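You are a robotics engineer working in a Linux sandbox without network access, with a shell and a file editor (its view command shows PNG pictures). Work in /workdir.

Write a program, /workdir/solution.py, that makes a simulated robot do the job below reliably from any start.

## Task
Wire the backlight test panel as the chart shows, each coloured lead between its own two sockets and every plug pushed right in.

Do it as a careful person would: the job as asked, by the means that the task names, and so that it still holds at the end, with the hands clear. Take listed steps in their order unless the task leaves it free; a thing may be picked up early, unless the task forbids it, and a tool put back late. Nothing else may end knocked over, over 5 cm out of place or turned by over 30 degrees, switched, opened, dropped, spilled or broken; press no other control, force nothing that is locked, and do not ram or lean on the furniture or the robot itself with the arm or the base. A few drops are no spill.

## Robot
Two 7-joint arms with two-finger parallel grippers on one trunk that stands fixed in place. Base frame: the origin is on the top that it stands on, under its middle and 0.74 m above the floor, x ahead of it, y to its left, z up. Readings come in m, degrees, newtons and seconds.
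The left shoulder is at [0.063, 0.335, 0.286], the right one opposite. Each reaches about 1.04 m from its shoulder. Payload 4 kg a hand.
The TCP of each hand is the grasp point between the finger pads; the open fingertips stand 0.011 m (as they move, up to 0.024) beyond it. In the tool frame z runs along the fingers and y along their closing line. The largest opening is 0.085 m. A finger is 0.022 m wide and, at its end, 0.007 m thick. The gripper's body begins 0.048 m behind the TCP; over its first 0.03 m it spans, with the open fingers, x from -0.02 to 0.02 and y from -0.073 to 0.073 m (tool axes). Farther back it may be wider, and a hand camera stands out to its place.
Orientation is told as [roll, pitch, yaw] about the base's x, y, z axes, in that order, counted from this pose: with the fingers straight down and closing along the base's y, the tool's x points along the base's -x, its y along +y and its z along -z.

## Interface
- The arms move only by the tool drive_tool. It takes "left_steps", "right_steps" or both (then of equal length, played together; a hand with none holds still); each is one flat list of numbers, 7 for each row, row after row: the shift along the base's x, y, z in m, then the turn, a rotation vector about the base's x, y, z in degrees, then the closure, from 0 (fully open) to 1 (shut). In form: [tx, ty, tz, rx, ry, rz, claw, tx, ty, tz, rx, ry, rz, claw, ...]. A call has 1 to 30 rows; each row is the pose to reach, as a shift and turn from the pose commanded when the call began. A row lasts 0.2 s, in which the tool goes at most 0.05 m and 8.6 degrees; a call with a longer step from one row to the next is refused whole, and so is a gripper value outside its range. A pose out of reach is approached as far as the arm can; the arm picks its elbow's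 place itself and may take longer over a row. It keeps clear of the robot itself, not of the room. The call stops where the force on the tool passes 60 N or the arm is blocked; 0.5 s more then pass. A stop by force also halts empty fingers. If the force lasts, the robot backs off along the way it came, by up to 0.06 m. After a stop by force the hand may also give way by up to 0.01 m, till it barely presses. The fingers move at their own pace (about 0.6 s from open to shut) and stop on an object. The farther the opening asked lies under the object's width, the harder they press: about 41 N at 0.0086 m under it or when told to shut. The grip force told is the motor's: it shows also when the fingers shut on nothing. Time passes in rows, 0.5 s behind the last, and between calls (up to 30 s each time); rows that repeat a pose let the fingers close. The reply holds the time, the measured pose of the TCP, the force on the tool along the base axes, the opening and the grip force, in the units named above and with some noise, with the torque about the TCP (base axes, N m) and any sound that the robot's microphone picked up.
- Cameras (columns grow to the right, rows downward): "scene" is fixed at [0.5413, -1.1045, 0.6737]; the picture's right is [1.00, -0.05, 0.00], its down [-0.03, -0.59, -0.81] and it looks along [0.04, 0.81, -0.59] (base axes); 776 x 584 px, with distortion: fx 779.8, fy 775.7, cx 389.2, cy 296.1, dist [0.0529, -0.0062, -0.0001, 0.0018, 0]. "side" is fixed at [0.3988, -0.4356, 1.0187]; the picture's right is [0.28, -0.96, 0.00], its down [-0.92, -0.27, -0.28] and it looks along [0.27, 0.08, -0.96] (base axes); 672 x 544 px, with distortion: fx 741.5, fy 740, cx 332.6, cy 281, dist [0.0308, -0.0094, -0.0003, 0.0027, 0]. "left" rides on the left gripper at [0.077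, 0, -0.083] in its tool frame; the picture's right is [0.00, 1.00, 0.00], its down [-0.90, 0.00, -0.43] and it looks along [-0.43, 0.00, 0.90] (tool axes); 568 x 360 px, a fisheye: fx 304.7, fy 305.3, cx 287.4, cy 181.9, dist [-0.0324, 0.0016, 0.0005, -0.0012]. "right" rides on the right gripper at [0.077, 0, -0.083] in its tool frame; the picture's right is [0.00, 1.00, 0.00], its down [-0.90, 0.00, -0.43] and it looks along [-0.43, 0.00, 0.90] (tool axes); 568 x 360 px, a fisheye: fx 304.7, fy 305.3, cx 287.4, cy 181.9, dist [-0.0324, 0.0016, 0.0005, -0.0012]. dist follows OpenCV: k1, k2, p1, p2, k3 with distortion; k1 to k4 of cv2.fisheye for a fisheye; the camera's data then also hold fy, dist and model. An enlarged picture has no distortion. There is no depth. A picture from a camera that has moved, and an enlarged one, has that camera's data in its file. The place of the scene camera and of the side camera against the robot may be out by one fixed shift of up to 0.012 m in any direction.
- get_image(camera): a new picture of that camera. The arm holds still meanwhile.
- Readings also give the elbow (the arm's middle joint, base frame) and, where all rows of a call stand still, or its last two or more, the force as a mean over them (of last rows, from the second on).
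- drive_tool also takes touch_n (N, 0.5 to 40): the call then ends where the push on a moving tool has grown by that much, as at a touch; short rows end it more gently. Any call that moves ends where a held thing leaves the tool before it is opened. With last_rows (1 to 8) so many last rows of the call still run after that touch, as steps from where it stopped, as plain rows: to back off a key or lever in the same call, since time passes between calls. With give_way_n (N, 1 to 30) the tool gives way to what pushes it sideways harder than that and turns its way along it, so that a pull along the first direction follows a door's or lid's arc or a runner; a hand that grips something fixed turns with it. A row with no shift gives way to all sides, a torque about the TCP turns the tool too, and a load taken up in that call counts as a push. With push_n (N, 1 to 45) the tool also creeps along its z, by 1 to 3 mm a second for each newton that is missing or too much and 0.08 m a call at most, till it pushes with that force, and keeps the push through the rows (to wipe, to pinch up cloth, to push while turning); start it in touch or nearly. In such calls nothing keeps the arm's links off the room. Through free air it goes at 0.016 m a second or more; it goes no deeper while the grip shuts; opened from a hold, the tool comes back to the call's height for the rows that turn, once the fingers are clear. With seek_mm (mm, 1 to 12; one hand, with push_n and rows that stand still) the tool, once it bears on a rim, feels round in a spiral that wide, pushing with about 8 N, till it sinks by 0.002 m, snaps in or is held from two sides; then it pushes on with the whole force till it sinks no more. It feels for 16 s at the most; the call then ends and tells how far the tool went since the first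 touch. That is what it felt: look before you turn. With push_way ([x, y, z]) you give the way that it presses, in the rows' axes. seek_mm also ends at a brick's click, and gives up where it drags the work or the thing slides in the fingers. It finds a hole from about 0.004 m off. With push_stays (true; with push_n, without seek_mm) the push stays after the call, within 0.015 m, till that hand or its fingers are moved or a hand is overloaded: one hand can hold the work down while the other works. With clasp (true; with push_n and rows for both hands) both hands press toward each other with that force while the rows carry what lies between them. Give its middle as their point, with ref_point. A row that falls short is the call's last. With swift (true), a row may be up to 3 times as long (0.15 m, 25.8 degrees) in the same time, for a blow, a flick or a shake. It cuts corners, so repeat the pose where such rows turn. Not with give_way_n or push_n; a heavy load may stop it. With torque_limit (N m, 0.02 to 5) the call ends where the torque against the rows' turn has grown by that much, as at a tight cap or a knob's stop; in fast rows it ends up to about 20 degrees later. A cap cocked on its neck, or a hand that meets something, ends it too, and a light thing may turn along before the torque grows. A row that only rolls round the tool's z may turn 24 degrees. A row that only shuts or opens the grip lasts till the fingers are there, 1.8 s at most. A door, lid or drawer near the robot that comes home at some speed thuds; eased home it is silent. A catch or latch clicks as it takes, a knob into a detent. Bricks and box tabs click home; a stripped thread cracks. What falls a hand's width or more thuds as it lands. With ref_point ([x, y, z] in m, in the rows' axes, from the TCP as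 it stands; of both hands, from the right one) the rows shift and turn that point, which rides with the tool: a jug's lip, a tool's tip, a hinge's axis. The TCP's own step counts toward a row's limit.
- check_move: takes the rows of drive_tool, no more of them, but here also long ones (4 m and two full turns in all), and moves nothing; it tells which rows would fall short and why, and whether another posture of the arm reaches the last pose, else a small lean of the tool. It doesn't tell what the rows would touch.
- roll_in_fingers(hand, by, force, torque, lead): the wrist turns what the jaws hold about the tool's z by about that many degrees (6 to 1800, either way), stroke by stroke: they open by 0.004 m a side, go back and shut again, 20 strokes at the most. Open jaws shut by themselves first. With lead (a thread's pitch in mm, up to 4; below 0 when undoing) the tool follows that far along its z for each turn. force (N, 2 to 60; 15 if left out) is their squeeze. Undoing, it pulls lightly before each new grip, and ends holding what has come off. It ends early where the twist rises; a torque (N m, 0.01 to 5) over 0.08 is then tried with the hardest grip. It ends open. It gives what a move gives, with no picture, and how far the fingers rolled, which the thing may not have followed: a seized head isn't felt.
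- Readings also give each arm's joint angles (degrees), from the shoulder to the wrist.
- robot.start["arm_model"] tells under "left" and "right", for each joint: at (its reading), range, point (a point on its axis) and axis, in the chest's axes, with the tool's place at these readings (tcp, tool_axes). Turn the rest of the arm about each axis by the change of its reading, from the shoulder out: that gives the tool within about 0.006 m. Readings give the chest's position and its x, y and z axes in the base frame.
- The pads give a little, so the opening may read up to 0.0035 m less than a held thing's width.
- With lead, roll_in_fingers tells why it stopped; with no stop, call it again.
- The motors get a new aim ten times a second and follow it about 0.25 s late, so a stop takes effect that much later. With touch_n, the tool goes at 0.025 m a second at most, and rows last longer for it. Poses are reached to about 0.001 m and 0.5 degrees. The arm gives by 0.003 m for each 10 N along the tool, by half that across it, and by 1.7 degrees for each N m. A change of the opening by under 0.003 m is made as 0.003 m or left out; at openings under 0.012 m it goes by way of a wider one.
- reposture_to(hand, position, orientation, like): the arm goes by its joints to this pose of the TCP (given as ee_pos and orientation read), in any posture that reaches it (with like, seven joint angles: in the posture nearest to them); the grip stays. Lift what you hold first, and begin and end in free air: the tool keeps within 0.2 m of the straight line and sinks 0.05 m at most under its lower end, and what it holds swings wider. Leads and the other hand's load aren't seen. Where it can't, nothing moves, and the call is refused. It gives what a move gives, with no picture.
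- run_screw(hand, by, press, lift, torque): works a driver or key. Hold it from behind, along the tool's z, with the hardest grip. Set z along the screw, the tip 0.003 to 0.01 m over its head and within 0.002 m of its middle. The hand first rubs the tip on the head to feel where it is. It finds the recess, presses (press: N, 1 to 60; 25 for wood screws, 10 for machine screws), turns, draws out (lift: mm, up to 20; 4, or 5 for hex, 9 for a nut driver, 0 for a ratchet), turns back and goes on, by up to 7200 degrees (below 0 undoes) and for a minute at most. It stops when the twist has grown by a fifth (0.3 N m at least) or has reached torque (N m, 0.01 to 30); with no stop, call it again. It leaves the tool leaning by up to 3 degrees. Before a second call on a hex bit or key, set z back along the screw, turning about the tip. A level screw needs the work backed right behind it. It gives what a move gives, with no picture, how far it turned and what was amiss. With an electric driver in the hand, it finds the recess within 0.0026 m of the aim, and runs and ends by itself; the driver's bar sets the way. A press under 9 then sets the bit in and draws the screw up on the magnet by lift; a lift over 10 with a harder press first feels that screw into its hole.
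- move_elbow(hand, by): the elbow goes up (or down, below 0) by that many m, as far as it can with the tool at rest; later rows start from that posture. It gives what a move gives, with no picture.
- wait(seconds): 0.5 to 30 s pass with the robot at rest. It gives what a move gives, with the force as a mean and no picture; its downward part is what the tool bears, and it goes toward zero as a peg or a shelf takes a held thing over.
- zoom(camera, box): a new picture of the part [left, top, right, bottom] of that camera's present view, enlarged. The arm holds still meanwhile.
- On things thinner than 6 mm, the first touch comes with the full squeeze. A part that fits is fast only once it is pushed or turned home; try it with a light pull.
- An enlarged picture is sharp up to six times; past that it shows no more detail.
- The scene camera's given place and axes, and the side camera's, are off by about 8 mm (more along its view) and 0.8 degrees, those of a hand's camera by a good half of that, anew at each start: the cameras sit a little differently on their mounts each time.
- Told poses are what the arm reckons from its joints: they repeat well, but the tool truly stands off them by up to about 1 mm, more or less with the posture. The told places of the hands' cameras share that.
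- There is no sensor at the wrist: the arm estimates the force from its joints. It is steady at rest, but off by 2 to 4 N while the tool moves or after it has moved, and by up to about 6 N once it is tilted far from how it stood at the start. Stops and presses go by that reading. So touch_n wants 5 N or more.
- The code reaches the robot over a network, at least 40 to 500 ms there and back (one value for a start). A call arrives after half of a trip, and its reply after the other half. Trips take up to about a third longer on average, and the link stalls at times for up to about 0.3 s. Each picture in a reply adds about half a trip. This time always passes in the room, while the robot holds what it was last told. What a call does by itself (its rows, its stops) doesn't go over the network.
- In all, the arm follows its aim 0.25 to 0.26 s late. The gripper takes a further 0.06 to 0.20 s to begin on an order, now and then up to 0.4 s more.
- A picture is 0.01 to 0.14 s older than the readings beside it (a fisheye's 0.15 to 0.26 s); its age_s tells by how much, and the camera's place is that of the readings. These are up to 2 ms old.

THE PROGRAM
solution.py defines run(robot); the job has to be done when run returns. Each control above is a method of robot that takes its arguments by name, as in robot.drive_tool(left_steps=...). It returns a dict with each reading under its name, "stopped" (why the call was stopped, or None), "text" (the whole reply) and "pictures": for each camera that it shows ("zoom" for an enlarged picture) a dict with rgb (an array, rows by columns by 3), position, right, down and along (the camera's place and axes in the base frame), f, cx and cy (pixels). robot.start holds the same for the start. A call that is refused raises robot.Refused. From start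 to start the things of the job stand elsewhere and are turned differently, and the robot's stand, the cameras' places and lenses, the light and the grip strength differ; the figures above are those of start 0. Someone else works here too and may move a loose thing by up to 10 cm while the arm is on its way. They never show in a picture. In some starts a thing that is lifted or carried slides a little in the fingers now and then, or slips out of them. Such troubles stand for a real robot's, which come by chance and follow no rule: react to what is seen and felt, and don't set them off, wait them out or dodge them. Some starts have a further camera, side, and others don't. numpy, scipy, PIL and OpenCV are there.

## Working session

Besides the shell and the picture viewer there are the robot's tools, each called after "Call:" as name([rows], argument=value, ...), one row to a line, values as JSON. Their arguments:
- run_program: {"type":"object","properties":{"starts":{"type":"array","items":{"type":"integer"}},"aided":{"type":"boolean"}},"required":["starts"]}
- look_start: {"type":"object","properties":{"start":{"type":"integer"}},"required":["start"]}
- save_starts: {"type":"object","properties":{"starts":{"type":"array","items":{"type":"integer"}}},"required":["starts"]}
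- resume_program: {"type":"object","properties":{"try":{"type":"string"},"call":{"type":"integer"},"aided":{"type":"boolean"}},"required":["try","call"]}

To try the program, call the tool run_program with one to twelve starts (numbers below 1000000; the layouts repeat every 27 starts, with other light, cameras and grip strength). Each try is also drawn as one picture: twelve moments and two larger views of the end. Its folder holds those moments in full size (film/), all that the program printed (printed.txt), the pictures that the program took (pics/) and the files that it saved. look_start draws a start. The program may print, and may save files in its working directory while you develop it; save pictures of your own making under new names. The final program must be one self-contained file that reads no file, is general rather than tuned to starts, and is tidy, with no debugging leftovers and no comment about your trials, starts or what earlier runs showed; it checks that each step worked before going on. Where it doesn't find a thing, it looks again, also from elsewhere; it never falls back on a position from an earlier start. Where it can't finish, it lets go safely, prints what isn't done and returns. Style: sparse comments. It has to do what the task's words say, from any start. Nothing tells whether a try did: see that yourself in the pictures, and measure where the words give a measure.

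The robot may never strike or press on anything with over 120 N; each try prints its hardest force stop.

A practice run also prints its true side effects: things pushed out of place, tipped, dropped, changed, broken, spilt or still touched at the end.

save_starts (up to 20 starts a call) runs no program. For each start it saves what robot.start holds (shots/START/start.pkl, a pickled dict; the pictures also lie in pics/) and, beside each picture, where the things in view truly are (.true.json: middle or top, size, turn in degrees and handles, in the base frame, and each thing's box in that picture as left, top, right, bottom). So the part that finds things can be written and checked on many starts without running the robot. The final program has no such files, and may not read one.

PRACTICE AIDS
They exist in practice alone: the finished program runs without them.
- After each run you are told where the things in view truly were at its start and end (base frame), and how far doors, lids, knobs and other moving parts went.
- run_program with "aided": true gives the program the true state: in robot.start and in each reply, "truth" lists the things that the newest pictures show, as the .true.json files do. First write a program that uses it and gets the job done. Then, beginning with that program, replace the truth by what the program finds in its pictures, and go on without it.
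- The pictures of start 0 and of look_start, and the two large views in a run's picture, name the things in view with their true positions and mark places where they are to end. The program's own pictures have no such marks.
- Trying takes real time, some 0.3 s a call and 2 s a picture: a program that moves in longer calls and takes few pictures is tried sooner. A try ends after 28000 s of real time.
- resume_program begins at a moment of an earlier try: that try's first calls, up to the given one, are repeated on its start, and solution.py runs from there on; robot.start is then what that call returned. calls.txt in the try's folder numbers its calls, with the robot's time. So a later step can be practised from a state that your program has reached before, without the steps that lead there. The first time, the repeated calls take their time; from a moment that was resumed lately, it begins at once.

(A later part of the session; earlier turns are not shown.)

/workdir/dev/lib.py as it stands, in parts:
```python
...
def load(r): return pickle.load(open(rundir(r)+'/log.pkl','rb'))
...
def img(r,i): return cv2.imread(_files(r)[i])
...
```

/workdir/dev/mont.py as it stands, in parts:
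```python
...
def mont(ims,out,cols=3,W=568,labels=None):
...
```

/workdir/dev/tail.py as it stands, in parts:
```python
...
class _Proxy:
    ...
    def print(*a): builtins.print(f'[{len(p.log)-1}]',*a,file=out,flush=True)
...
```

```bash
cd /workdir && sed -n 800,1200p src.py
```

```text
        cost = 0.5 * np.linalg.norm(here - socket)
        for other in pair:
            if other is not plug:
                there = self.panel.local(middle_of(other))[:2]
                span = np.linalg.norm(there - socket)
                left_at = socket + (there - socket) * min(1, LEAD_SPAN / span)
                room = gap_to_box(np.append(left_at, BODY_HALF), BOARD)
                mate = next(k for k in self.open_sockets(self.wiring[index]) if k != index)
                crossed = (there[0] - here[0]) * (mate - index) < 0
                cost += 0.4 * crossed + 15 * max(0, 0.05 - room) + 2 * max(0, 0.17 - span)
                cost -= here[1] + there[1]
        return cost

    def room_for(self, points):
        """The least distance from the points to the panel, its plugs and the chart's place."""
        plugs = [((SOCKET_X[k] - 0.011, -0.011, 0), (SOCKET_X[k] + 0.011, 0.011, 0.09))
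                 for k in self.seated]
        local = self.panel.local(points)
        return min(gap_to_box(local, box).min() for box in [BOARD, MODULES, FITTINGS, BEHIND] + plugs)

    def grips(self, plug, clutter):
        """Ways to grip a loose plug, as (tool pose, opening), the best first."""
        level = Pose(plug.p, axes(plug.z, UP - 0.01 * self.panel.y))
        hands = {opening: hand_points(opening) for opening in (0.028, 0.021, 0.017)}
        options = []
        for roll, slant in itertools.product(range(-180, 180, 10), (68, 76, 60, 52, 83)):
            rolled = level @ Pose(R=turn(UP, roll))
            askew = np.arccos(min(1, max(abs(rolled.x @ plug.x), abs(rolled.x @ plug.y))))
            width = 2 * BODY_HALF + 0.0055 * np.sin(askew)
            for depth, opening in itertools.product((0.0045, 0.003, 0.0012), hands):
                tool = rolled @ grip_pose(slant, depth)
                if tool.z[2] > -0.25 or opening < width + 0.003 or not self.arm.spans(tool):
                    continue
                points = tool(hands[opening])
                if points[:, 2].min() < 0.0008:
                    continue
                room = self.room_for(points)
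                sweep = ((-0.012, -opening / 2 - 0.008, 0), (0.012, opening / 2 + 0.008, FINGER_TIP))
                near = tool.local(clutter)
                caught = np.sum((gap_to_box(near, sweep) < 0) & (abs(near[:, 1]) > width / 2))
                cost = (abs(slant - 68) / 16 + 2 * askew + abs(tool.y[2]) + 300 * (0.0045 - depth)
                        + 50 * (0.028 - opening) + 200 * max(0, 0.006 - room) + 0.3 * caught ** 0.5)
                if room > 0.0008:
                    options.append((cost, tool, opening))
        return [option[1:] for option in sorted(options, key=lambda option: option[0])]

    def upright(self, held, place):
        """The tool's pose that stands the held plug's body on the place, the hand to the front."""
        return Pose(place, axes(-UP, -self.panel.y)) @ Pose(held.p, axes(held.z, -UP)).inverse()

    def free_spots(self, colour, anchor, held):
        """Tool poses that lay the held plug on the open table, its cord toward the anchor."""
        others = [piece[::20] for name in set(HUES) - {colour} for piece in self.cords[name]]
        others = self.panel(np.vstack(others + [(0, 0, 0)]))
        options = []
        for place in self.panel(lattice((-0.22, -0.2, 0.01), (0.22, -0.1, 0.01), 0.02).reshape(-1, 3)):
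            way = (place - anchor) * (1, 1, 0)
            tool = plug_along(place, way) @ squared(held).inverse()
            tool = tool.shifted(max(0, 0.003 - tool(hand_points(0.026))[:, 2].min()) * UP)
            if self.arm.spans(tool) and self.room_for(tool(hand_points(0.026))) > 0.005:
                crowded = max(0, 0.04 - np.linalg.norm(others - place, axis=1).min())
                cost = 2 * crowded + 3 * max(0, abs(np.linalg.norm(way) - 0.2) - 0.03)
                options.append((cost + 0.1 * np.linalg.norm(tool.p - self.arm.aim.p), tool))
        return [tool for _, tool in sorted(options, key=lambda option: option[0])]

    # ---- handling

    def grasp(self, colour, plug, clutter, later):
        """Grips the plug, in a posture from which the arm reaches the poses later(tool, held)."""
        tried = []
        for tool, opening in self.grips(plug, clutter):
            if len(tried) > 8 or any(np.trace(tool.R.T @ other.R) > 2.985 for other in tried):
                continue
            tried.append(tool)
            held = tool.inverse() @ plug
            self.arm.set_opening(opening)
            with suppress(OutOfReach):
                self.arm.move(raised(tool, 0.11), then=[tool, *later(tool, held)])
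                break
        else:
            raise OutOfReach(f"there is no room to grip a {colour} plug")
        self.arm.line(raised(tool, 0.03))
        view = self.zoom(middle_of(plug), 0.035)
        again, share = fit_plug([view], colour, plug, (1, 1, 1, 3, 3, 5))
        moved = middle_of(again) - middle_of(plug)
        print("  pre", share, (1000 * moved).round(1), opening)  # DEV
        if share < 0.5 or np.linalg.norm(moved) > 0.004:
            raise Setback(f"a {colour} plug has moved")
        self.arm.line(tool.shifted((moved @ tool.y) * tool.y * (1, 1, 0)), 0.008)
        self.arm.grip(0)
        if not self.arm.holds_plug():
            raise Setback(f"the fingers missed a {colour} plug")
        self.held = held

    def pick(self, colour, plug, clutter, index):
        self.grasp(colour, plug, clutter, lambda tool, held: [
            raised(tool, 0.11), self.upright(held, self.socket(index, 0.06, 0.05)),
            self.upright(held, self.socket(index))])
        high = raised(self.arm.aim, 0.11)
        if not self.arm.line(high, 0.015, touch_n=7) or not self.arm.holds_plug():
            raise Setback(f"a {colour} plug did not come up freely")
        behind = self.panel.local(high.p)[1] + 0.06
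        if behind > 0.01:
            self.arm.line(high.shifted(-behind * self.panel.y), 0.02)

    def put_down(self, colour, anchor):
        clear = self.panel.local(self.arm.aim.p)
        self.arm.line(Pose(self.panel((clear[0], min(clear[1], -0.07), max(clear[2], 0.12))),
                           self.arm.aim.R), 0.015, touch_n=8)
        for tool in self.free_spots(colour, anchor, self.held)[:5]:
            with suppress(OutOfReach):
                self.arm.move(raised(tool, 0.1), 0.025, then=[tool])
                self.arm.line(raised(tool, 0.03), 0.02)
                self.arm.line(tool, 0.005, touch_n=6)
                break
        self.let_go()

    def let_go(self):
        """Opens the fingers and draws the hand back and up."""
        self.arm.grip(max(0.022, self.arm.reading("opening")))
        self.arm.line(self.arm.aim.shifted(-0.05 * self.arm.aim.z), 0.012)
        self.arm.line(self.arm.aim.shifted(0.08 * UP - 0.03 * self.arm.aim.z))

    def draw_out(self, colour, views):
        """Draws a cord that runs under the board to the front, by the plug beside the board."""
        found = [plug for plug, doubt in self.loose_plugs(views, colour) if doubt < 3]
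        if not found:
            raise Setback(f"no {colour} plug is in sight")
        rough = max(found, key=lambda plug: abs(self.panel.local(plug.p)[0]))
        plug, clutter = self.look_closely(colour, rough)
        here = self.panel.local(middle_of(plug))
        piece = min(self.cords[colour], key=lambda points: np.linalg.norm(points - here, axis=1).min())
        root = np.clip(piece[gap_to_box(piece, BOARD).argmin()], *BOARD)
        way = unit((0.25 * np.sign(here[0]), -1, 0))

        def drawn(stroke):
            place = root + (np.linalg.norm(here - root) + stroke) * way + 0.015 * UP
            return self.panel @ plug_along(place, way)

        self.grasp(colour, plug, clutter, lambda _, held: [drawn(0) @ held.inverse()])
        self.arm.line(self.arm.aim.shifted(0.012 * UP), 0.006)
        self.arm.move(drawn(-0.005) @ self.held.inverse(), 0.008)
        self.arm.line(drawn(0.05) @ self.held.inverse(), 0.004, touch_n=20)
        print("  draw", self.panel.R.T @ self.arm.reading("contact_force"), self.arm.reply["stopped"])  # DEV
        self.arm.line(self.arm.measured().shifted(-0.003 * self.panel.R @ way - 0.006 * UP), 0.004)
        self.let_go()

    def restore_panel(self, place):
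        """Eases each end of the panel that has come forward back to where it stood."""
        for x in (-0.17, 0.17):
            spot = (x, MODULES[0][1], 0.03)
            stroke = self.panel.local(place(spot))[1] - spot[1]
            if stroke > 0.006:
                R = axes(0.35 * self.panel.y - UP, self.panel.y)
                touch = Pose(self.panel(spot) - R @ (FINGER_HALF, 0, FINGER_TIP), R)
                self.arm.set_opening(0)
                self.arm.move(touch.shifted(0.08 * UP - 0.02 * self.panel.y), then=[touch])
                self.arm.line(touch.shifted(-0.01 * self.panel.y), 0.015)
                self.arm.line(touch.shifted((stroke + 0.006) * self.panel.y), 0.004, touch_n=22)
                self.arm.line(self.arm.measured().shifted(-0.012 * self.panel.y), 0.01)
                self.arm.line(self.arm.aim.shifted(0.1 * UP))
                self.survey()

    def free_lead(self, colour, views):
        """The panel rides along when the cord is drawn, and slides off it when pushed back."""
        place = self.panel
        for _ in range(5):
            self.draw_out(colour, views)
            self.survey()
            print("drawn", place.local(self.panel.p).round(3), round(heading(self.panel) - heading(place), 1), self.pinned(colour))  # DEV
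            self.restore_panel(place)
            views = self.survey()
            print("restored", place.local(self.panel.p).round(3), round(heading(self.panel) - heading(place), 1), self.pinned(colour))  # DEV
            if not self.pinned(colour):
                break
        self.freed.add(colour)
        if not self.seated:
            self.calibrate_camera()

    def see_held(self, colour, half):
        """Takes a picture of the held plug, and brings its pose in the tool's frame up to date."""
        if not self.arm.holds_plug():
            raise Setback(f"a {colour} plug slipped out")
        view = self.zoom((self.arm.aim @ self.held)(-UP * 0.004), half)
        tool = view.told @ self.mount.inverse()
        guess = tool @ squared(self.held)
        plug, share = fit_plug([view], colour, guess, (1, 1, 1, 2, 6, 5), clear_of_pads)
        if share < 0.85:
            slid = [guess.nudged((0, 0, shift, 0, tilt, 0))
                    for shift in (-0.006, 0, 0.006) for tilt in (-0.25, 0, 0.25)]
            plug, share = max((plug, share + 0.1),
                              best_fit([view], colour, slid, (4, 1, 4, 3, 12, 20), clear_of_pads),
                              key=lambda fit: fit[1])
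        print("  held", round(share, 2), (1000 * guess.local(plug.p)).round(1), Rotation.from_matrix(guess.R.T @ plug.R).as_rotvec(degrees=True).round(1), self.arm.reading("opening"))  # DEV
        if share < 0.55:
            raise Setback(f"a {colour} plug sits badly in the fingers")
        self.held = tool.inverse() @ plug
        return view

    def insert(self, colour, index):
        self.arm.move(self.upright(self.held, self.socket(index, 0.06, 0.05)), 0.025,
                      then=[self.upright(self.held, self.socket(index))])
        if not socket_sightings([self.see_held(colour, 0.06)], self.panel, 0.004, self.seated):
            raise Setback("the panel has moved")
        self.doubtful.add(index)
        for _ in range(3):
            self.arm.line(self.upright(self.held, self.socket(index, PIN + 0.012, -0.003)), 0.012)
            hole = find_socket(self.see_held(colour, 0.03), self.panel, index, 0.005)
            print("  hole", None if hole is None else (1000 * self.panel.R.T @ (hole - self.socket(index))).round(1))  # DEV
            home = self.upright(self.held, self.socket(index) if hole is None else hole)
            if self.enter(home):
                if self.press_home(home):
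                    self.doubtful.remove(index)
                    self.seated.add(index)
                return self.let_go()
        raise Setback(f"a {colour} plug did not find its socket")

    def enter(self, home):
        """Sets the pin into the socket, feeling for it if it lands on the rim."""
        def is_in():
            print("  enter", (1000 * self.panel.R.T @ (self.arm.measured().p - home.p)).round(1), self.arm.heard, str(self.arm.reply["stopped"])[30:60])  # DEV
            return self.arm.measured().p[2] - home.p[2] < PIN - 0.005

        self.arm.heard = ""
        self.arm.line(home.shifted((PIN + 0.003) * UP), 0.005)
        self.arm.line(home.shifted(0.005 * UP), 0.002, touch_n=16)
        if not is_in() and self.arm.holds_plug():
            self.arm.line(Pose(self.arm.measured().p + 0.001 * UP, home.R), 0.004)
            self.arm.play([self.arm.aim] * 2, push_n=12, push_way=[0, 0, -1], seek_mm=4)
            self.arm.aim = self.arm.measured()
        return is_in() and self.arm.holds_plug()

    def press_home(self, home):
        """Pushes harder step by step till the plug snaps home; tells whether it did."""
        start = Pose(self.arm.measured().p, home.R)
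        depth, step, force = 0.0, 0.007, 0.0
        while force < 42 and depth < 0.045:
            snapped = "snap" in self.arm.heard
            depth += step
            # The wrist gives under the push; leaning against that keeps the pin from binding.
            lean = turn(self.panel.x, -0.04 * (force + 8))
            ran = self.arm.line(Pose(start.p - depth * UP, lean @ start.R), 0.003)
            force = self.arm.reading("contact_force")[2]
            print("  push", round(1000 * depth), (1000 * self.panel.R.T @ (self.arm.measured().p - home.p)).round(1), (self.panel.R.T @ Rotation.from_matrix(self.arm.measured().R @ home.R.T).as_rotvec(degrees=True)).round(1), (self.panel.R.T @ self.arm.reading("contact_force")).round(), self.arm.heard, self.arm.reply["stopped"] or "")  # DEV
            if not ran or snapped or ("snap" in self.arm.heard and force > 18):
                break
            step = 0.004
        self.arm.line(Pose(self.arm.measured().p, home.R), 0.008)
        return "snap" in self.arm.heard

    def push_again(self, index, plug):
        """Takes a plug that stands proud by its boot, eases it and presses on its shoulders."""
        tool = self.upright(USUAL_HOLD, plug.p)
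        corner = plug((0, 0, -BODY - 0.002)) + 0.002 * self.panel.y
        tool = tool.shifted(corner - tool((-FINGER_HALF, 0, FINGER_TIP)))
        proud = plug.p[2] - PANEL_TOP
        self.arm.set_opening(0.022)
        self.arm.move(tool.shifted(0.05 * UP - 0.08 * tool.z), then=[tool])
        self.arm.line(tool.shifted(-0.04 * tool.z))
        self.arm.line(tool, 0.008)
        self.arm.grip(0)
        if proud < 0.0035:
            self.arm.line(tool.shifted(0.009 * UP), 0.003)
            self.arm.line(tool, 0.003)
        self.arm.heard = ""
        self.press_home(tool.shifted(-proud * UP))
        self.let_go()

    def plug_in(self, index, views):
        """The pose of the plug that the pictures show in a socket, the middle one of them."""
        collars = [(view, find_collar(view, self.panel, index, 0.003)) for view in views]
        found = [standing_plug(view, self.wiring[index], collar, self.panel.y)
                 for view, collar in collars if collar is not None]
        print("  insp", index, [None if p is None else round(1000 * (p.p[2] - PANEL_TOP), 1) for p in found])  # DEV
        found = sorted(filter(None, found), key=lambda plug: plug.p[2])
        return found[(len(found) - 1) // 2] if found else None

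    def inspect(self):
        """Looks how the doubtful plugs stand in their sockets, and pushes those that are proud."""
        def is_home(index):
            limit = 0.001 if self.pushed.count(index) < 2 else 0.003
            return standing[index] is not None and standing[index].p[2] - PANEL_TOP < limit

        for module, x in enumerate(MODULE_X):
            standing = {k: None for k in self.doubtful if k // 2 == module}
            views = []
            for eye in ((0.03, -0.18, 0.23), (0.09, -0.16, 0.25), (-0.05, -0.15, 0.27)):
                if all(map(is_home, standing)):
                    break
                with suppress(OutOfReach):
                    views.append(self.look(self.panel(eye + x * X), self.panel((x, 0, 0.06)), 0.05))
                    standing = {k: self.plug_in(k, views) for k in standing}
            for k, plug in standing.items():
                self.seated.discard(k)
                if plug is not None:
                    self.seated.add(k)
                if plug is None or is_home(k):
                    self.doubtful.remove(k)
                else:
                    self.pushed.append(k)
                    self.push_again(k, plug)

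    def plug_next(self, views):
        rough, index = self.choose(views)
        colour = self.wiring[index]
        print(colour, index, self.panel.local(rough.p).round(3), "panel", self.panel.p[:2].round(3), round(heading(self.panel), 1))  # DEV
        mates = [self.socket(k) for k in self.seated if self.wiring[k] == colour]
        try:
            self.pick(colour, *self.look_closely(colour, rough), index)
            self.insert(colour, index)
        except Setback as setback:
            print("FAILED", setback)  # DEV
            self.failures.append(middle_of(rough))
            if self.arm.holds_plug():
                self.put_down(colour, mates[0] if mates else rough(-0.25 * UP))
            raise

    def next_step(self, views):
        """Does what the table calls for next; tells whether the job is done and checked."""
        pinned = [colour for colour in HUES if self.pinned(colour) and colour not in self.freed]
        if self.doubtful:
            self.inspect()
        elif pinned:
            self.free_lead(pinned[0], views)
        elif self.open_sockets():
            self.plug_next(views)
        else:
            self.doubtful = set(range(8))
            self.inspect()
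            return not self.doubtful and not self.open_sockets()
        return False

    def prepare(self):
        aside = self.helper.shoulder + (0.33, -0.05, 0.1)
        self.helper.move(Pose(aside, turn(UP, 20) @ FINGERS_DOWN))
        self.measure_panel()
        self.study_chart()
        print(self.wiring, self.white)  # DEV

    def wire(self):
        outlooks = ((0.0, -0.11), (-0.1, -0.17), (0.1, -0.17), (0.0, -0.04))
        setbacks = 0
        for _ in range(18):
            try:
                if self.next_step(self.survey(*outlooks[setbacks // 2 % len(outlooks)])):
                    return
                setbacks = 0
            except Setback as setback:
                print(f"Trying again: {setback}.")
                setbacks += 1
                self.withdraw()

    def withdraw(self):
        if self.arm.closure > 0 and self.arm.aim.p[2] < 0.14:
            self.let_go()


def run(robot):
    job = Job(robot)
    job.prepare()
    job.wire()
    job.survey()
```

```bash
cd /workdir/dev && ls ../runs | tail -12; cat ../runs/015_start7/out.txt | head -40; python calls.py 015_start7 28 60; cat calls.py; cat show.py; cat res.py; cat tail.py; cat lib.py
```

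```text
011_start3
011_start4
011_start5
012_start0
013_start5
014_start24
014_start6
014_start7
015_start24
015_start6
015_start7
015_start8
[18]   calib 25 [-4.0612  2.5319 -1.5819 -2.0925  0.7483 -4.506 ] [ 0.6964 -0.2929  0.    ] -44.937057620313986 0.15744494214365534
[24]   calib 37 [-4.2905  2.7677 -1.6082 -1.3698  1.4265 -4.5722] [ 0.6964 -0.2929  0.    ] -44.91219132545119 0.15193692275878568
[30] ['red', 'blue', 'red', 'yellow', 'green', 'blue', 'yellow', 'green'] [1.0048 1.     1.0728]
[60] Trying again: there is no room to grip a yellow plug.
[90] Trying again: there is no room to grip a yellow plug.
[94] blue 1 [-0.273 -0.104  0.007] panel [ 0.696 -0.293] -44.9
[104]   pre 1.0 [-0.   0.5  0.1] 0.028
[110]   held 1.0 [0.6 0.  0.3] [-0.1  1.   0.9] 0.0121
[112]   held 0.95 [0.1 0.  0.2] [0.  0.1 0.9] 0.0121
[112]   hole [0.8 0.5 0. ]
[114]   enter [-0.1  0.2  7.8]  
[114]   enter [-0.1  0.2  7.8]  
[115]   push 7 [-0.   0.3  6.3] [ 0.1 -0.2  0.2] [-1. -2. 14.]  
[116]   push 11 [-0.1  0.6  5.6] [ 0.  -0.4  0.2] [-1. -4. 19.]  
[117]   push 15 [-0.3  0.4  4.2] [ 0.2 -0.5  0.3] [-1. -5. 22.]  
[118]   push 19 [-0.3  0.6  0.3] [-0.1 -0.4 -0.2] [-1. -5. 25.] snap 
[152] Trying again: there is no room to grip a yellow plug.
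[182] Trying again: there is no room to grip a yellow plug.
[186] blue 5 [ 0.104 -0.109  0.007] panel [ 0.696 -0.293] -44.8
[196]   pre 1.0 [-0.3  0.2 -0.4] 0.028
[202]   held 1.0 [-0.7 -0.1  0. ] [ 0.3 -0.5  0.4] 0.0121
[204]   held 0.95 [ 0.  -0.1  0.3] [-0.   0.8 -0.7] 0.0121
[204]   hole [1.2 0.2 0. ]
[206]   enter [-0.5  0.4  7.3]  
[206]   enter [-0.5  0.4  7.3]  
[207]   push 7 [-0.5  0.7  5.7] [ 0.2  0.  -0.2] [ 0.  1. 10.]  
[208]   push 11 [-0.4  0.9  1.7] [-0.2  0.  -0.1] [-1. -0. 10.] snap 
[209]   push 15 [-0.3  0.7  0.3] [ 0.   0.  -0.2] [-1. -1. 14.] snap 
[243] Trying again: there is no room to grip a yellow plug.
[273] Trying again: there is no room to grip a yellow plug.
[277] red 0 [-0.163 -0.179  0.006] panel [ 0.696 -0.293] -44.9
[287]   pre 1.0 [ 0.   0.3 -0.5] 0.028
[293]   held 1.0 [-1.   0.  -0.7] [-0.1  0.4  0.2] 0.0121
[295]   held 0.86 [ 0.3 -0.1 -0. ] [-0.   0.9  0.3] 0.0121
[295]   hole [1.5 0.2 0. ]
[297]   enter [-0.5  0.3  7.2]  
[297]   enter [-0.5  0.3  7.2]  
[298]   push 7 [-0.6  0.5  4.8] [ 0.1 -0.2 -0.2] [-1.  0. 11.]  
[299]   push 11 [-0.6  0.4  1.8] [ 0.1 -0.3 -0.2] [-0. -0. 14.] snap 
[300]   push 15 [-0.7  0.3  0.8] [ 0.2 -0.3 -0.2] [-0. -1. 18.] snap 
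28 check re/study_chart/look/move/route 1 every row is in reach
29 drive are/study_chart/look/move/line 3 [ 0.655 -0.39   0.312] [-71  60 -83  92  16  35  53] [2 0 1] 0.085
30 zoom prepare/study_chart/look 
31 check survey/move/route 2 every row is in reach
32 drive survey/move/line 8 [ 0.579 -0.411  0.353] [-47  36 -64  67  25  84  36] [0 0 1] 0.085
33 zoom survey 
34 zoom survey 
35 check t/look_closely/look/move/route 1 every row is in reach
36 drive ut/look_closely/look/move/line 9 [ 0.789 -0.552  0.158] [-40  75 -62  27  28  76  64] [0 0 1] 0.085
37 zoom ead/draw_out/look_closely/look 
38 check t/look_closely/look/move/route 1 every row is in reach
39 drive ut/look_closely/look/move/line 5 [ 0.774 -0.437  0.174] [-27  60 -50  49  41  68  39] [-1  0  0] 0.085
40 zoom ead/draw_out/look_closely/look 
41 check lead/draw_out/grasp/move/route 8 right hand would fall short: row 6, 7, 8 (row 6: joint 4 at its end (1 is at the shoulder); short by 0.002 m and 4.0 degrees; no clear posture reaches
42 check lead/draw_out/grasp/move/route 12 right hand would fall short: row 8, 9, 10, 11, 12 (row 8: joint 7 at its end (1 is at the shoulder); short by 0.002 m and 6.0 degrees; no clear postur
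43 check lead/draw_out/grasp/move/route 13 right hand would fall short: row 7, 8, 9, 10, 11, 12, 13 (row 7: joint 7 at its end (1 is at the shoulder); short by 0.008 m and 35.0 degrees; no clea
44 check lead/draw_out/grasp/move/route 17 right hand would fall short: row 8, 9, 10, 12, 13, 14, 15, 16, 17 (row 8: joint 7 at its end (1 is at the shoulder); short by 0.002 m and 6.0 degrees;
45 check lead/draw_out/grasp/move/route 8 right hand would fall short: row 7, 8 (row 7: joint 4 at its end (1 is at the shoulder); short by 0.012 m and 20.0 degrees; no clear posture reaches t
46 check lead/draw_out/grasp/move/route 12 right hand would fall short: row 10, 11, 12 (row 10: joint 7 at its end (1 is at the shoulder); short by 0.022 m and 42.0 degrees; no clear posture re
47 check lead/draw_out/grasp/move/route 13 right hand would fall short: row 7, 8, 9, 10, 11, 12, 13 (row 7: joint 7 at its end (1 is at the shoulder); short by 0.004 m and 23.0 degrees; no clea
48 check lead/draw_out/grasp/move/route 17 right hand would fall short: row 13, 14, 15, 16, 17 (row 13: joint 4 at its end (1 is at the shoulder); short by 0.002 m and 14.0 degrees; no clear po
49 check lead/draw_out/grasp/move/route 8 right hand would fall short: row 8 (row 8: joint 4 at its end (1 is at the shoulder); short by 0.016 m and 24.0 degrees; no clear posture reaches the 
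50 check lead/draw_out/grasp/move/route 12 right hand would fall short: row 10, 11, 12 (row 10: joint 7 at its end (1 is at the shoulder); short by 0.023 m and 41.0 degrees; no clear posture re
51 check lead/draw_out/grasp/move/route 13 right hand would fall short: row 7, 8, 9, 10, 11, 12, 13 (row 7: joint 7 at its end (1 is at the shoulder); short by 0.007 m and 28.0 degrees; no clea
52 check lead/draw_out/grasp/move/route 17 right hand would fall short: row 16, 17 (row 16: joint 4 at its end (1 is at the shoulder); short by 0.007 m and 35.0 degrees; no clear posture reache
53 check lead/draw_out/grasp/move/route 8 right hand would fall short: row 8 (row 8: joint 4 at its end (1 is at the shoulder); short by 0.017 m and 28.0 degrees; no clear posture reaches the 
54 check lead/draw_out/grasp/move/route 12 right hand would fall short: row 10, 11, 12 (row 10: joint 7 at its end (1 is at the shoulder); short by 0.017 m and 36.0 degrees; no clear posture re
55 check lead/draw_out/grasp/move/route 14 right hand would fall short: row 7, 8, 9, 10, 11, 12, 13, 14 (row 7: joint 7 at its end (1 is at the shoulder); short by 0.001 m and 6.0 degrees; no c
56 check lead/draw_out/grasp/move/route 18 right hand would fall short: row 16, 17, 18 (row 16: joint 4 at its end (1 is at the shoulder); short by 0.004 m and 24.0 degrees; no clear posture re
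57 check lead/draw_out/grasp/move/route 8 right hand would fall short: row 6, 7, 8 (row 6: joint 4 at its end (1 is at the shoulder); short by 0.004 m and 8.0 degrees; no clear posture reaches
58 check lead/draw_out/grasp/move/route 12 right hand would fall short: row 8, 9, 10, 11, 12 (row 8: joint 7 at its end (1 is at the shoulder); short by 0.002 m and 5.0 degrees; no clear postur
59 check lead/draw_out/grasp/move/route 14 right hand would fall short: row 7, 8, 9, 10, 11, 12, 13, 14 (row 7: joint 7 at its end (1 is at the shoulder); short by 0.005 m and 24.0 degrees; no 
60 check lead/draw_out/grasp/move/route 18 right hand would fall short: row 8, 9, 10, 12, 13, 14, 15, 16, 17, 18 (row 8: joint 7 at its end (1 is at the shoulder); short by 0.002 m and 5.0 degr
from lib import *
L=load(sys.argv[1])
for i in range(int(sys.argv[2]),min(len(L),int(sys.argv[3])+1)):
    n,t,k,q=L[i]; h='left' if 'left_steps' in k else 'right'
    x=[l[:150] for l in q['text'].split('\n') if not l.startswith(('left_','chest','t:','right_','taken')) and 'joints allow' not in l and 'of its own' not in l]
    print(i,n[:5],t[-30:],len(k.get(h+'_steps',[]))//7 or '',*([np.round(q[h+'_ee_pos'],3),np.round(q[h+'_joint angles']).astype(int),np.round(q[h+'_contact_force']).astype(int),q[h+'_opening']] if h+'_ee_pos' in q else []),*x)
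# show.py run cols W tag-or-index...
from lib import *
r=sys.argv[1]; L=load(r); tags=sys.argv[4:]
S=[(i,t) for i,(n,t,k,q) in enumerate(L) if i and q['pictures'] and any(x==str(i) or (not x.isdigit() and x in t) for x in tags)]
mont([img(r,i) for i,t in S],'/workdir/out/a.jpg',int(sys.argv[2]),int(sys.argv[3]),[f'{i} {t.split("/")[-1]}' for i,t in S])
# res.py RUN CALL code.py : builds solution.py that restores the Job as it was after that call and runs go(job) from code.py
from lib import *
import os
r,c=sys.argv[1],int(sys.argv[2])
st=pickle.load(open(rundir(r)+'/states.pkl','rb'))[c]
open('/workdir/dev/_x.py','w').write(f'''

def _back(v, robot):
    if isinstance(v, tuple) and v and isinstance(v[0], str) and v[0][0] == '#':
        if v[0] == '#Pose': return Pose(v[1], np.array(v[2]))
        if v[0] == '#arr': return np.array(v[1])
        if v[0] == '#View': return View(dict(_back(v[1], robot), rgb=np.zeros(v[2])))
        o = object.__new__(globals()[v[0][1:]]); o.__dict__.update(_back(v[1], robot), robot=robot, reply=robot.start); return o
    if isinstance(v, (list, tuple)): return type(v)(_back(x, robot) for x in v)
    if isinstance(v, dict): return {{k: _back(x, robot) for k, x in v.items()}}
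    return v
def run(robot):
    job = _back({st!r}, robot); _jobs.append(job)
    if 'right_ee_pos' not in robot.start: job.arm.reply = job.helper.reply = robot.wait(seconds=0.5)
    go(job)
'''+open(sys.argv[3]).read())
os.system('sh /workdir/dev/mk.sh dev/_x.py')


import pickle, sys, traceback
_run = run
_jobs = []
_init = Job.__init__
def _new(self, robot): _jobs.append(self); _init(self, robot)
Job.__init__ = _new
def _plain(v):
    if isinstance(v, Pose): return ('#Pose', v.p.tolist(), v.R.tolist())
    if isinstance(v, np.ndarray): return ('#arr', v.tolist())
    if isinstance(v, np.generic): return v.item()
    if isinstance(v, View): return ('#View', {k: _plain(x) for k, x in v.data.items() if k != 'rgb'}, v.rgb.shape)
    if isinstance(v, (Arm, Job)): return ('#' + type(v).__name__, {k: _plain(x) for k, x in v.__dict__.items() if k not in ('robot', 'reply') and not (isinstance(x, np.ndarray) and x.size > 500)})
    if isinstance(v, (list, tuple)): return type(v)(_plain(x) for x in v)
    if isinstance(v, dict): return {k: _plain(x) for k, x in v.items()}
    if isinstance(v, set): return set(v)
    return v
class _Proxy:
    def __init__(s, r): s.r=r; s.start=r.start; s.Refused=r.Refused; s.log=[('start','',{},r.start)]; s.states=[]
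    def __getattr__(s, name):
        def f(**k):
            tag='/'.join(x.name for x in traceback.extract_stack()[:-1] if x.filename.endswith('solution.py') and x.name not in('run','wire','<listcomp>','zoom','play','plug_next'))
            state=_plain(_jobs[0]) if _jobs else None
            r=getattr(s.r,name)(**k); q=dict(r)
            s.states.append(state)
            q['pictures']={c:dict(p,rgb=None) for c,p in r['pictures'].items()}
            s.log.append((name,tag,k,q)); return r
        return f
def run(robot):
    global print
    p=_Proxy(robot); out=open('out.txt','w'); import builtins
    np.set_printoptions(suppress=True,precision=4,linewidth=200)
    def print(*a): builtins.print(f'[{len(p.log)-1}]',*a,file=out,flush=True)
    try: _run(p)
    except Exception: print(traceback.format_exc()); builtins.print('EXC')
    finally:
        p.log[0]=('start','',{},dict(robot.start,pictures={c:dict(q,rgb=None) for c,q in robot.start['pictures'].items()})); pickle.dump(p.log,open('log.pkl','wb')); pickle.dump(p.states,open('states.pkl','wb'))
import sys,pickle,glob,cv2,numpy as np; sys.path[:0]=['/workdir','/workdir/dev']
from mont import mont
np.set_printoptions(suppress=True,precision=4,linewidth=200)
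def rundir(r): return sorted(glob.glob(f'/workdir/runs/*{r}'))[-1] if r!='-' else sorted(glob.glob('/workdir/runs/*'))[-1]
def load(r): return pickle.load(open(rundir(r)+'/log.pkl','rb'))
import functools
@functools.lru_cache(None)
def _files(r):
    F=sorted(f for f in glob.glob(rundir(r)+'/pics/*.png') if not f.split('/')[-1].startswith('000_'))
    F.sort(key=lambda f:int(f.split('/')[-1].split('_')[0]))
    I=[i for i,e in enumerate(load(r)) if i and e[3]['pictures']]
    if len(I)!=len(F): print('picture count mismatch',len(I),len(F))
    return dict(zip(I,F))
def img(r,i): return cv2.imread(_files(r)[i])
def pic(r,L,i): return dict(list(L[i][3]['pictures'].values())[0],rgb=img(r,i)[:,:,::-1])
```

```bash
cd /workdir/dev && python - <<'E'
from lib import *
ims=[];lab=[]
for r in ('015_start7','015_start24','015_start6'):
    L=load(r)
    I=[i for i,(n,t,k,q) in enumerate(L) if i and q['pictures'] and 'survey' in t][:2]
    for i in I: ims.append(img(r,i)); lab.append(f'{r} {i}')
r='011_start1'; L=load(r)
I=[i for i,(n,t,k,q) in enumerate(L) if i and q['pictures'] and 'survey' in t][:2]
for i in I: ims.append(img(r,i)); lab.append(f'{r} {i}')
mont(ims,'/workdir/out/a.jpg',4,1800,lab)
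E
cat mont.py
```

```text
import sys,cv2,numpy as np
def mont(ims,out,cols=3,W=568,labels=None):
    t=[]
    for i,im in enumerate(ims):
        s=W/max(im.shape[:2]); im=cv2.resize(im,None,fx=s,fy=s,interpolation=cv2.INTER_AREA if s<1 else cv2.INTER_LINEAR); t.append(im)
    H=max(i.shape[0] for i in t); o=np.zeros((H*((len(t)+cols-1)//cols),W*min(cols,len(t)),3),np.uint8)
    for i,im in enumerate(t):
        y,x=i//cols*H,i%cols*W; o[y:y+im.shape[0],x:x+im.shape[1]]=im
        if labels: cv2.putText(o,str(labels[i]),(x+3,y+14),0,0.5,(0,255,255),1)
    cv2.imwrite(out,o)
if __name__=='__main__':
    fs=sys.argv[4:]; mont([cv2.imread(f) for f in fs],sys.argv[1],int(sys.argv[2]),int(sys.argv[3]),[f.split('/')[-1] for f in fs])
```

View /workdir/out/a.jpg

```text
read_image /workdir/out/a.jpg failed: ret.returncode=1, ret.stderr=b'convert: the picture is 7200x3600 pixels; each side may be at most 4096\n'
```

```bash
cd /workdir && python -c "
import cv2
a=cv2.imread('out/a.jpg');cv2.imwrite('out/a.jpg',cv2.resize(a,None,fx=.25,fy=.25,interpolation=cv2.INTER_AREA))"
```

```text
(no output)
```

View /workdir/out/a.jpg

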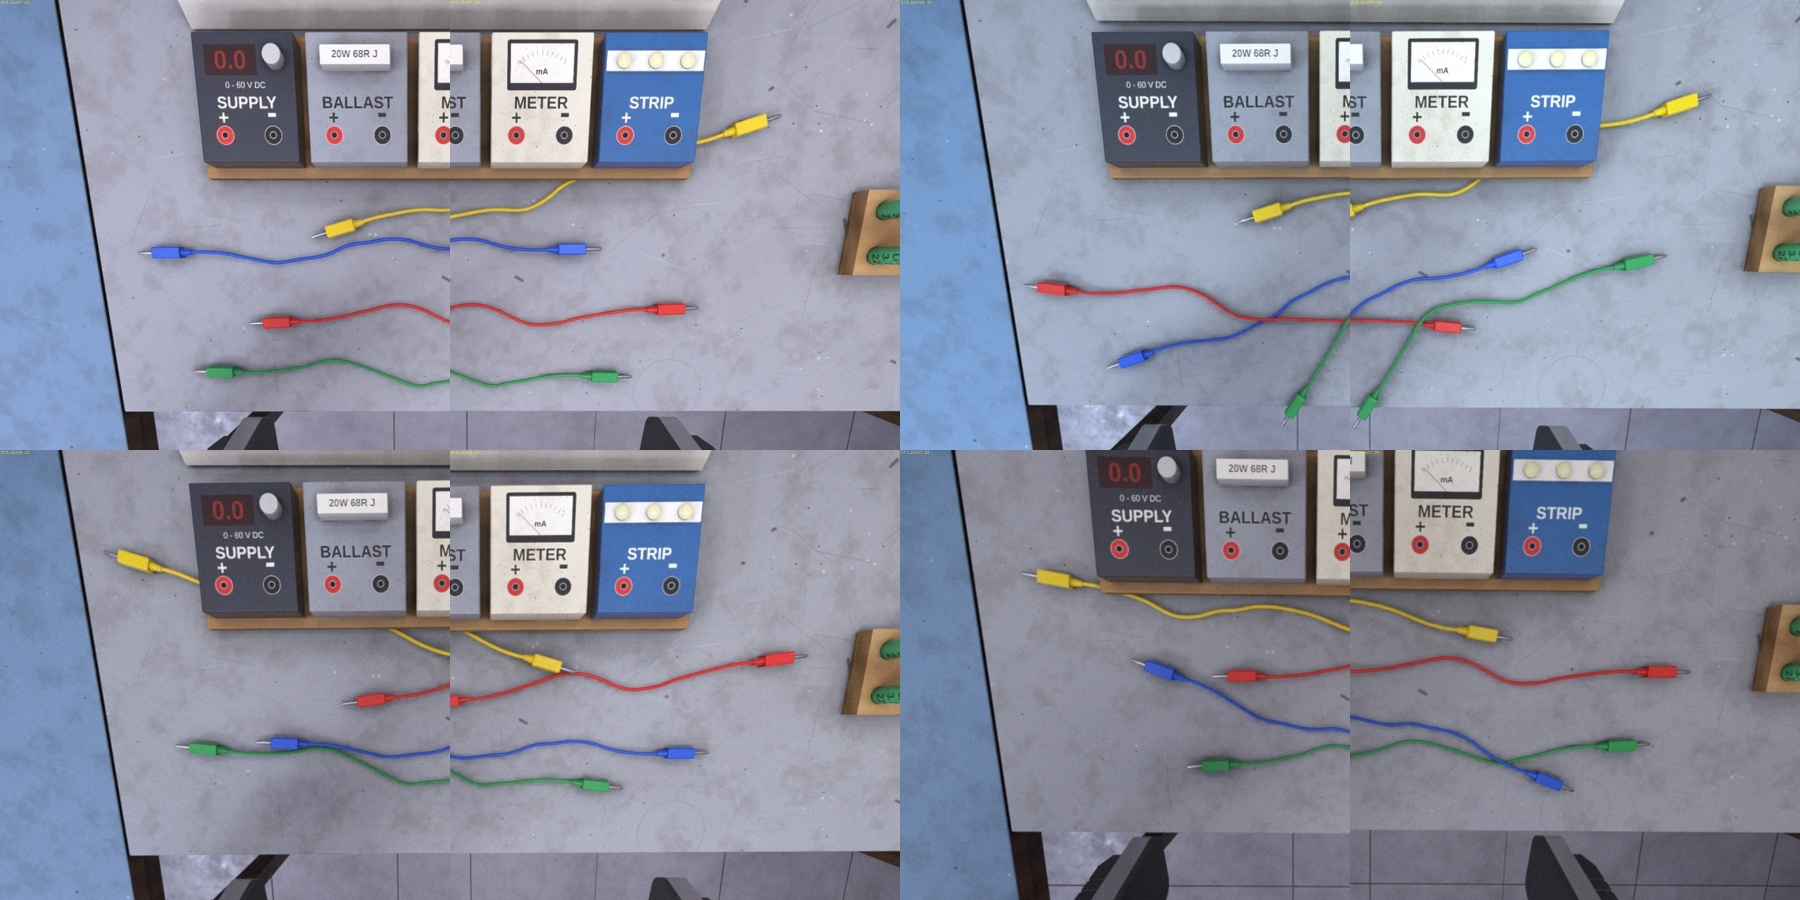

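```bash
cd /workdir/dev && grep -v "^\[[0-9]*\]   \(push\|held\|enter\|hole\)" ../runs/015_start6/out.txt | head -50; python - <<'E'
from lib import *
ims=[];lab=[]
r='015_start6'
L=load(r)
I=[i for i,(n,t,k,q) in enumerate(L) if i and n=='zoom' and 'survey' in t and L[i-1][0]!='zoom']
print(I)
for i in I[:20]: ims.append(img(r,i)); lab.append(f'{i}')
mont(ims,'/workdir/out/a.jpg',5,360,lab)
E
```

```text
[18]   calib 25 [-3.1006 -1.4514  8.1754  0.2068 -4.4053 -0.4738] [ 0.6877 -0.2962  0.    ] -45.12877144775583 0.4146601472816732
[24]   calib 37 [-3.775   0.9065  7.5854  7.9445 -2.3099 -1.2784] [ 0.6877 -0.296   0.    ] -45.03915750254889 0.441218763320373
[30] ['red', 'blue', 'red', 'yellow', 'green', 'blue', 'yellow', 'green'] [1.0018 1.     1.0945]
[44]   pre 1.0 [-0.1  1.2 -0. ] 0.028
[50]   draw [ 3.4824  7.558  -4.1   ] None
[58] drawn [ 0.003 -0.004  0.   ] 1.3 True
[72] restored [ 0.001 -0.001  0.   ] 0.1 True
[82]   pre 1.0 [-0.9  0.  -0.5] 0.028
[88]   draw [ 6.3903  7.1892 -3.6   ] None
[97] drawn [ 0.009 -0.022  0.   ] 6.7 True
[108] Trying again: the panel's sockets are not in sight.
[113] Trying again: the panel's sockets are not in sight.
[118] Trying again: the panel's sockets are not in sight.
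[123] Trying again: the panel's sockets are not in sight.
[128] Trying again: the panel's sockets are not in sight.
[133] Trying again: the panel's sockets are not in sight.
[148]   pre 1.0 [-0.9 -0.6  0.5] 0.028
[154]   draw [ 4.9878  8.1518 -2.2   ] None
[163] drawn [ 0.006 -0.022  0.   ] 6.7 True
[174] Trying again: the panel's sockets are not in sight.
[189]   pre 1.0 [-0.7 -1.2  0.6] 0.028
[195]   draw [ 5.1832  9.7844 -1.6   ] None
[204] drawn [ 0.006 -0.022  0.   ] 6.7 True
[215] Trying again: the panel's sockets are not in sight.
[220] Trying again: the panel's sockets are not in sight.
[225] Trying again: the panel's sockets are not in sight.
[230] Trying again: the panel's sockets are not in sight.
[235] Trying again: the panel's sockets are not in sight.
[240] Trying again: the panel's sockets are not in sight.
[245] Trying again: the panel's sockets are not in sight.
[260]   pre 1.0 [-0.9 -1.   0.7] 0.028
[266]   draw [ 4.5933  8.2439 -3.8   ] None
[275] drawn [ 0.006 -0.022  0.   ] 7.0 True
[286] Trying again: the panel's sockets are not in sight.
[301]   pre 1.0 [-0.4 -1.   0. ] 0.028
[307]   draw [ 4.982   6.6618 -2.    ] None
[316] drawn [ 0.006 -0.022  0.   ] 6.7 True
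[327] Trying again: the panel's sockets are not in sight.
[332] Trying again: the panel's sockets are not in sight.
[337] Trying again: the panel's sockets are not in sight.
[342] Traceback (most recent call last):
  File "solution.py", line 1196, in run
    try: _run(p)
         ~~~~^^^
  File "solution.py", line 1161, in run
    job.survey()
    ~~~~~~~~~~^^
  File "solution.py", line 722, in survey
    raise Setback("the panel's sockets are not in sight")
<run_path>.Setback: the panel's sockets are not in sight
[33, 57, 67, 71, 95, 106, 111, 116, 121, 126, 131, 136, 161, 172, 177, 202, 213, 218, 223, 228, 233, 238, 243, 248, 273, 284, 289, 314, 325, 330, 335, 340]
```

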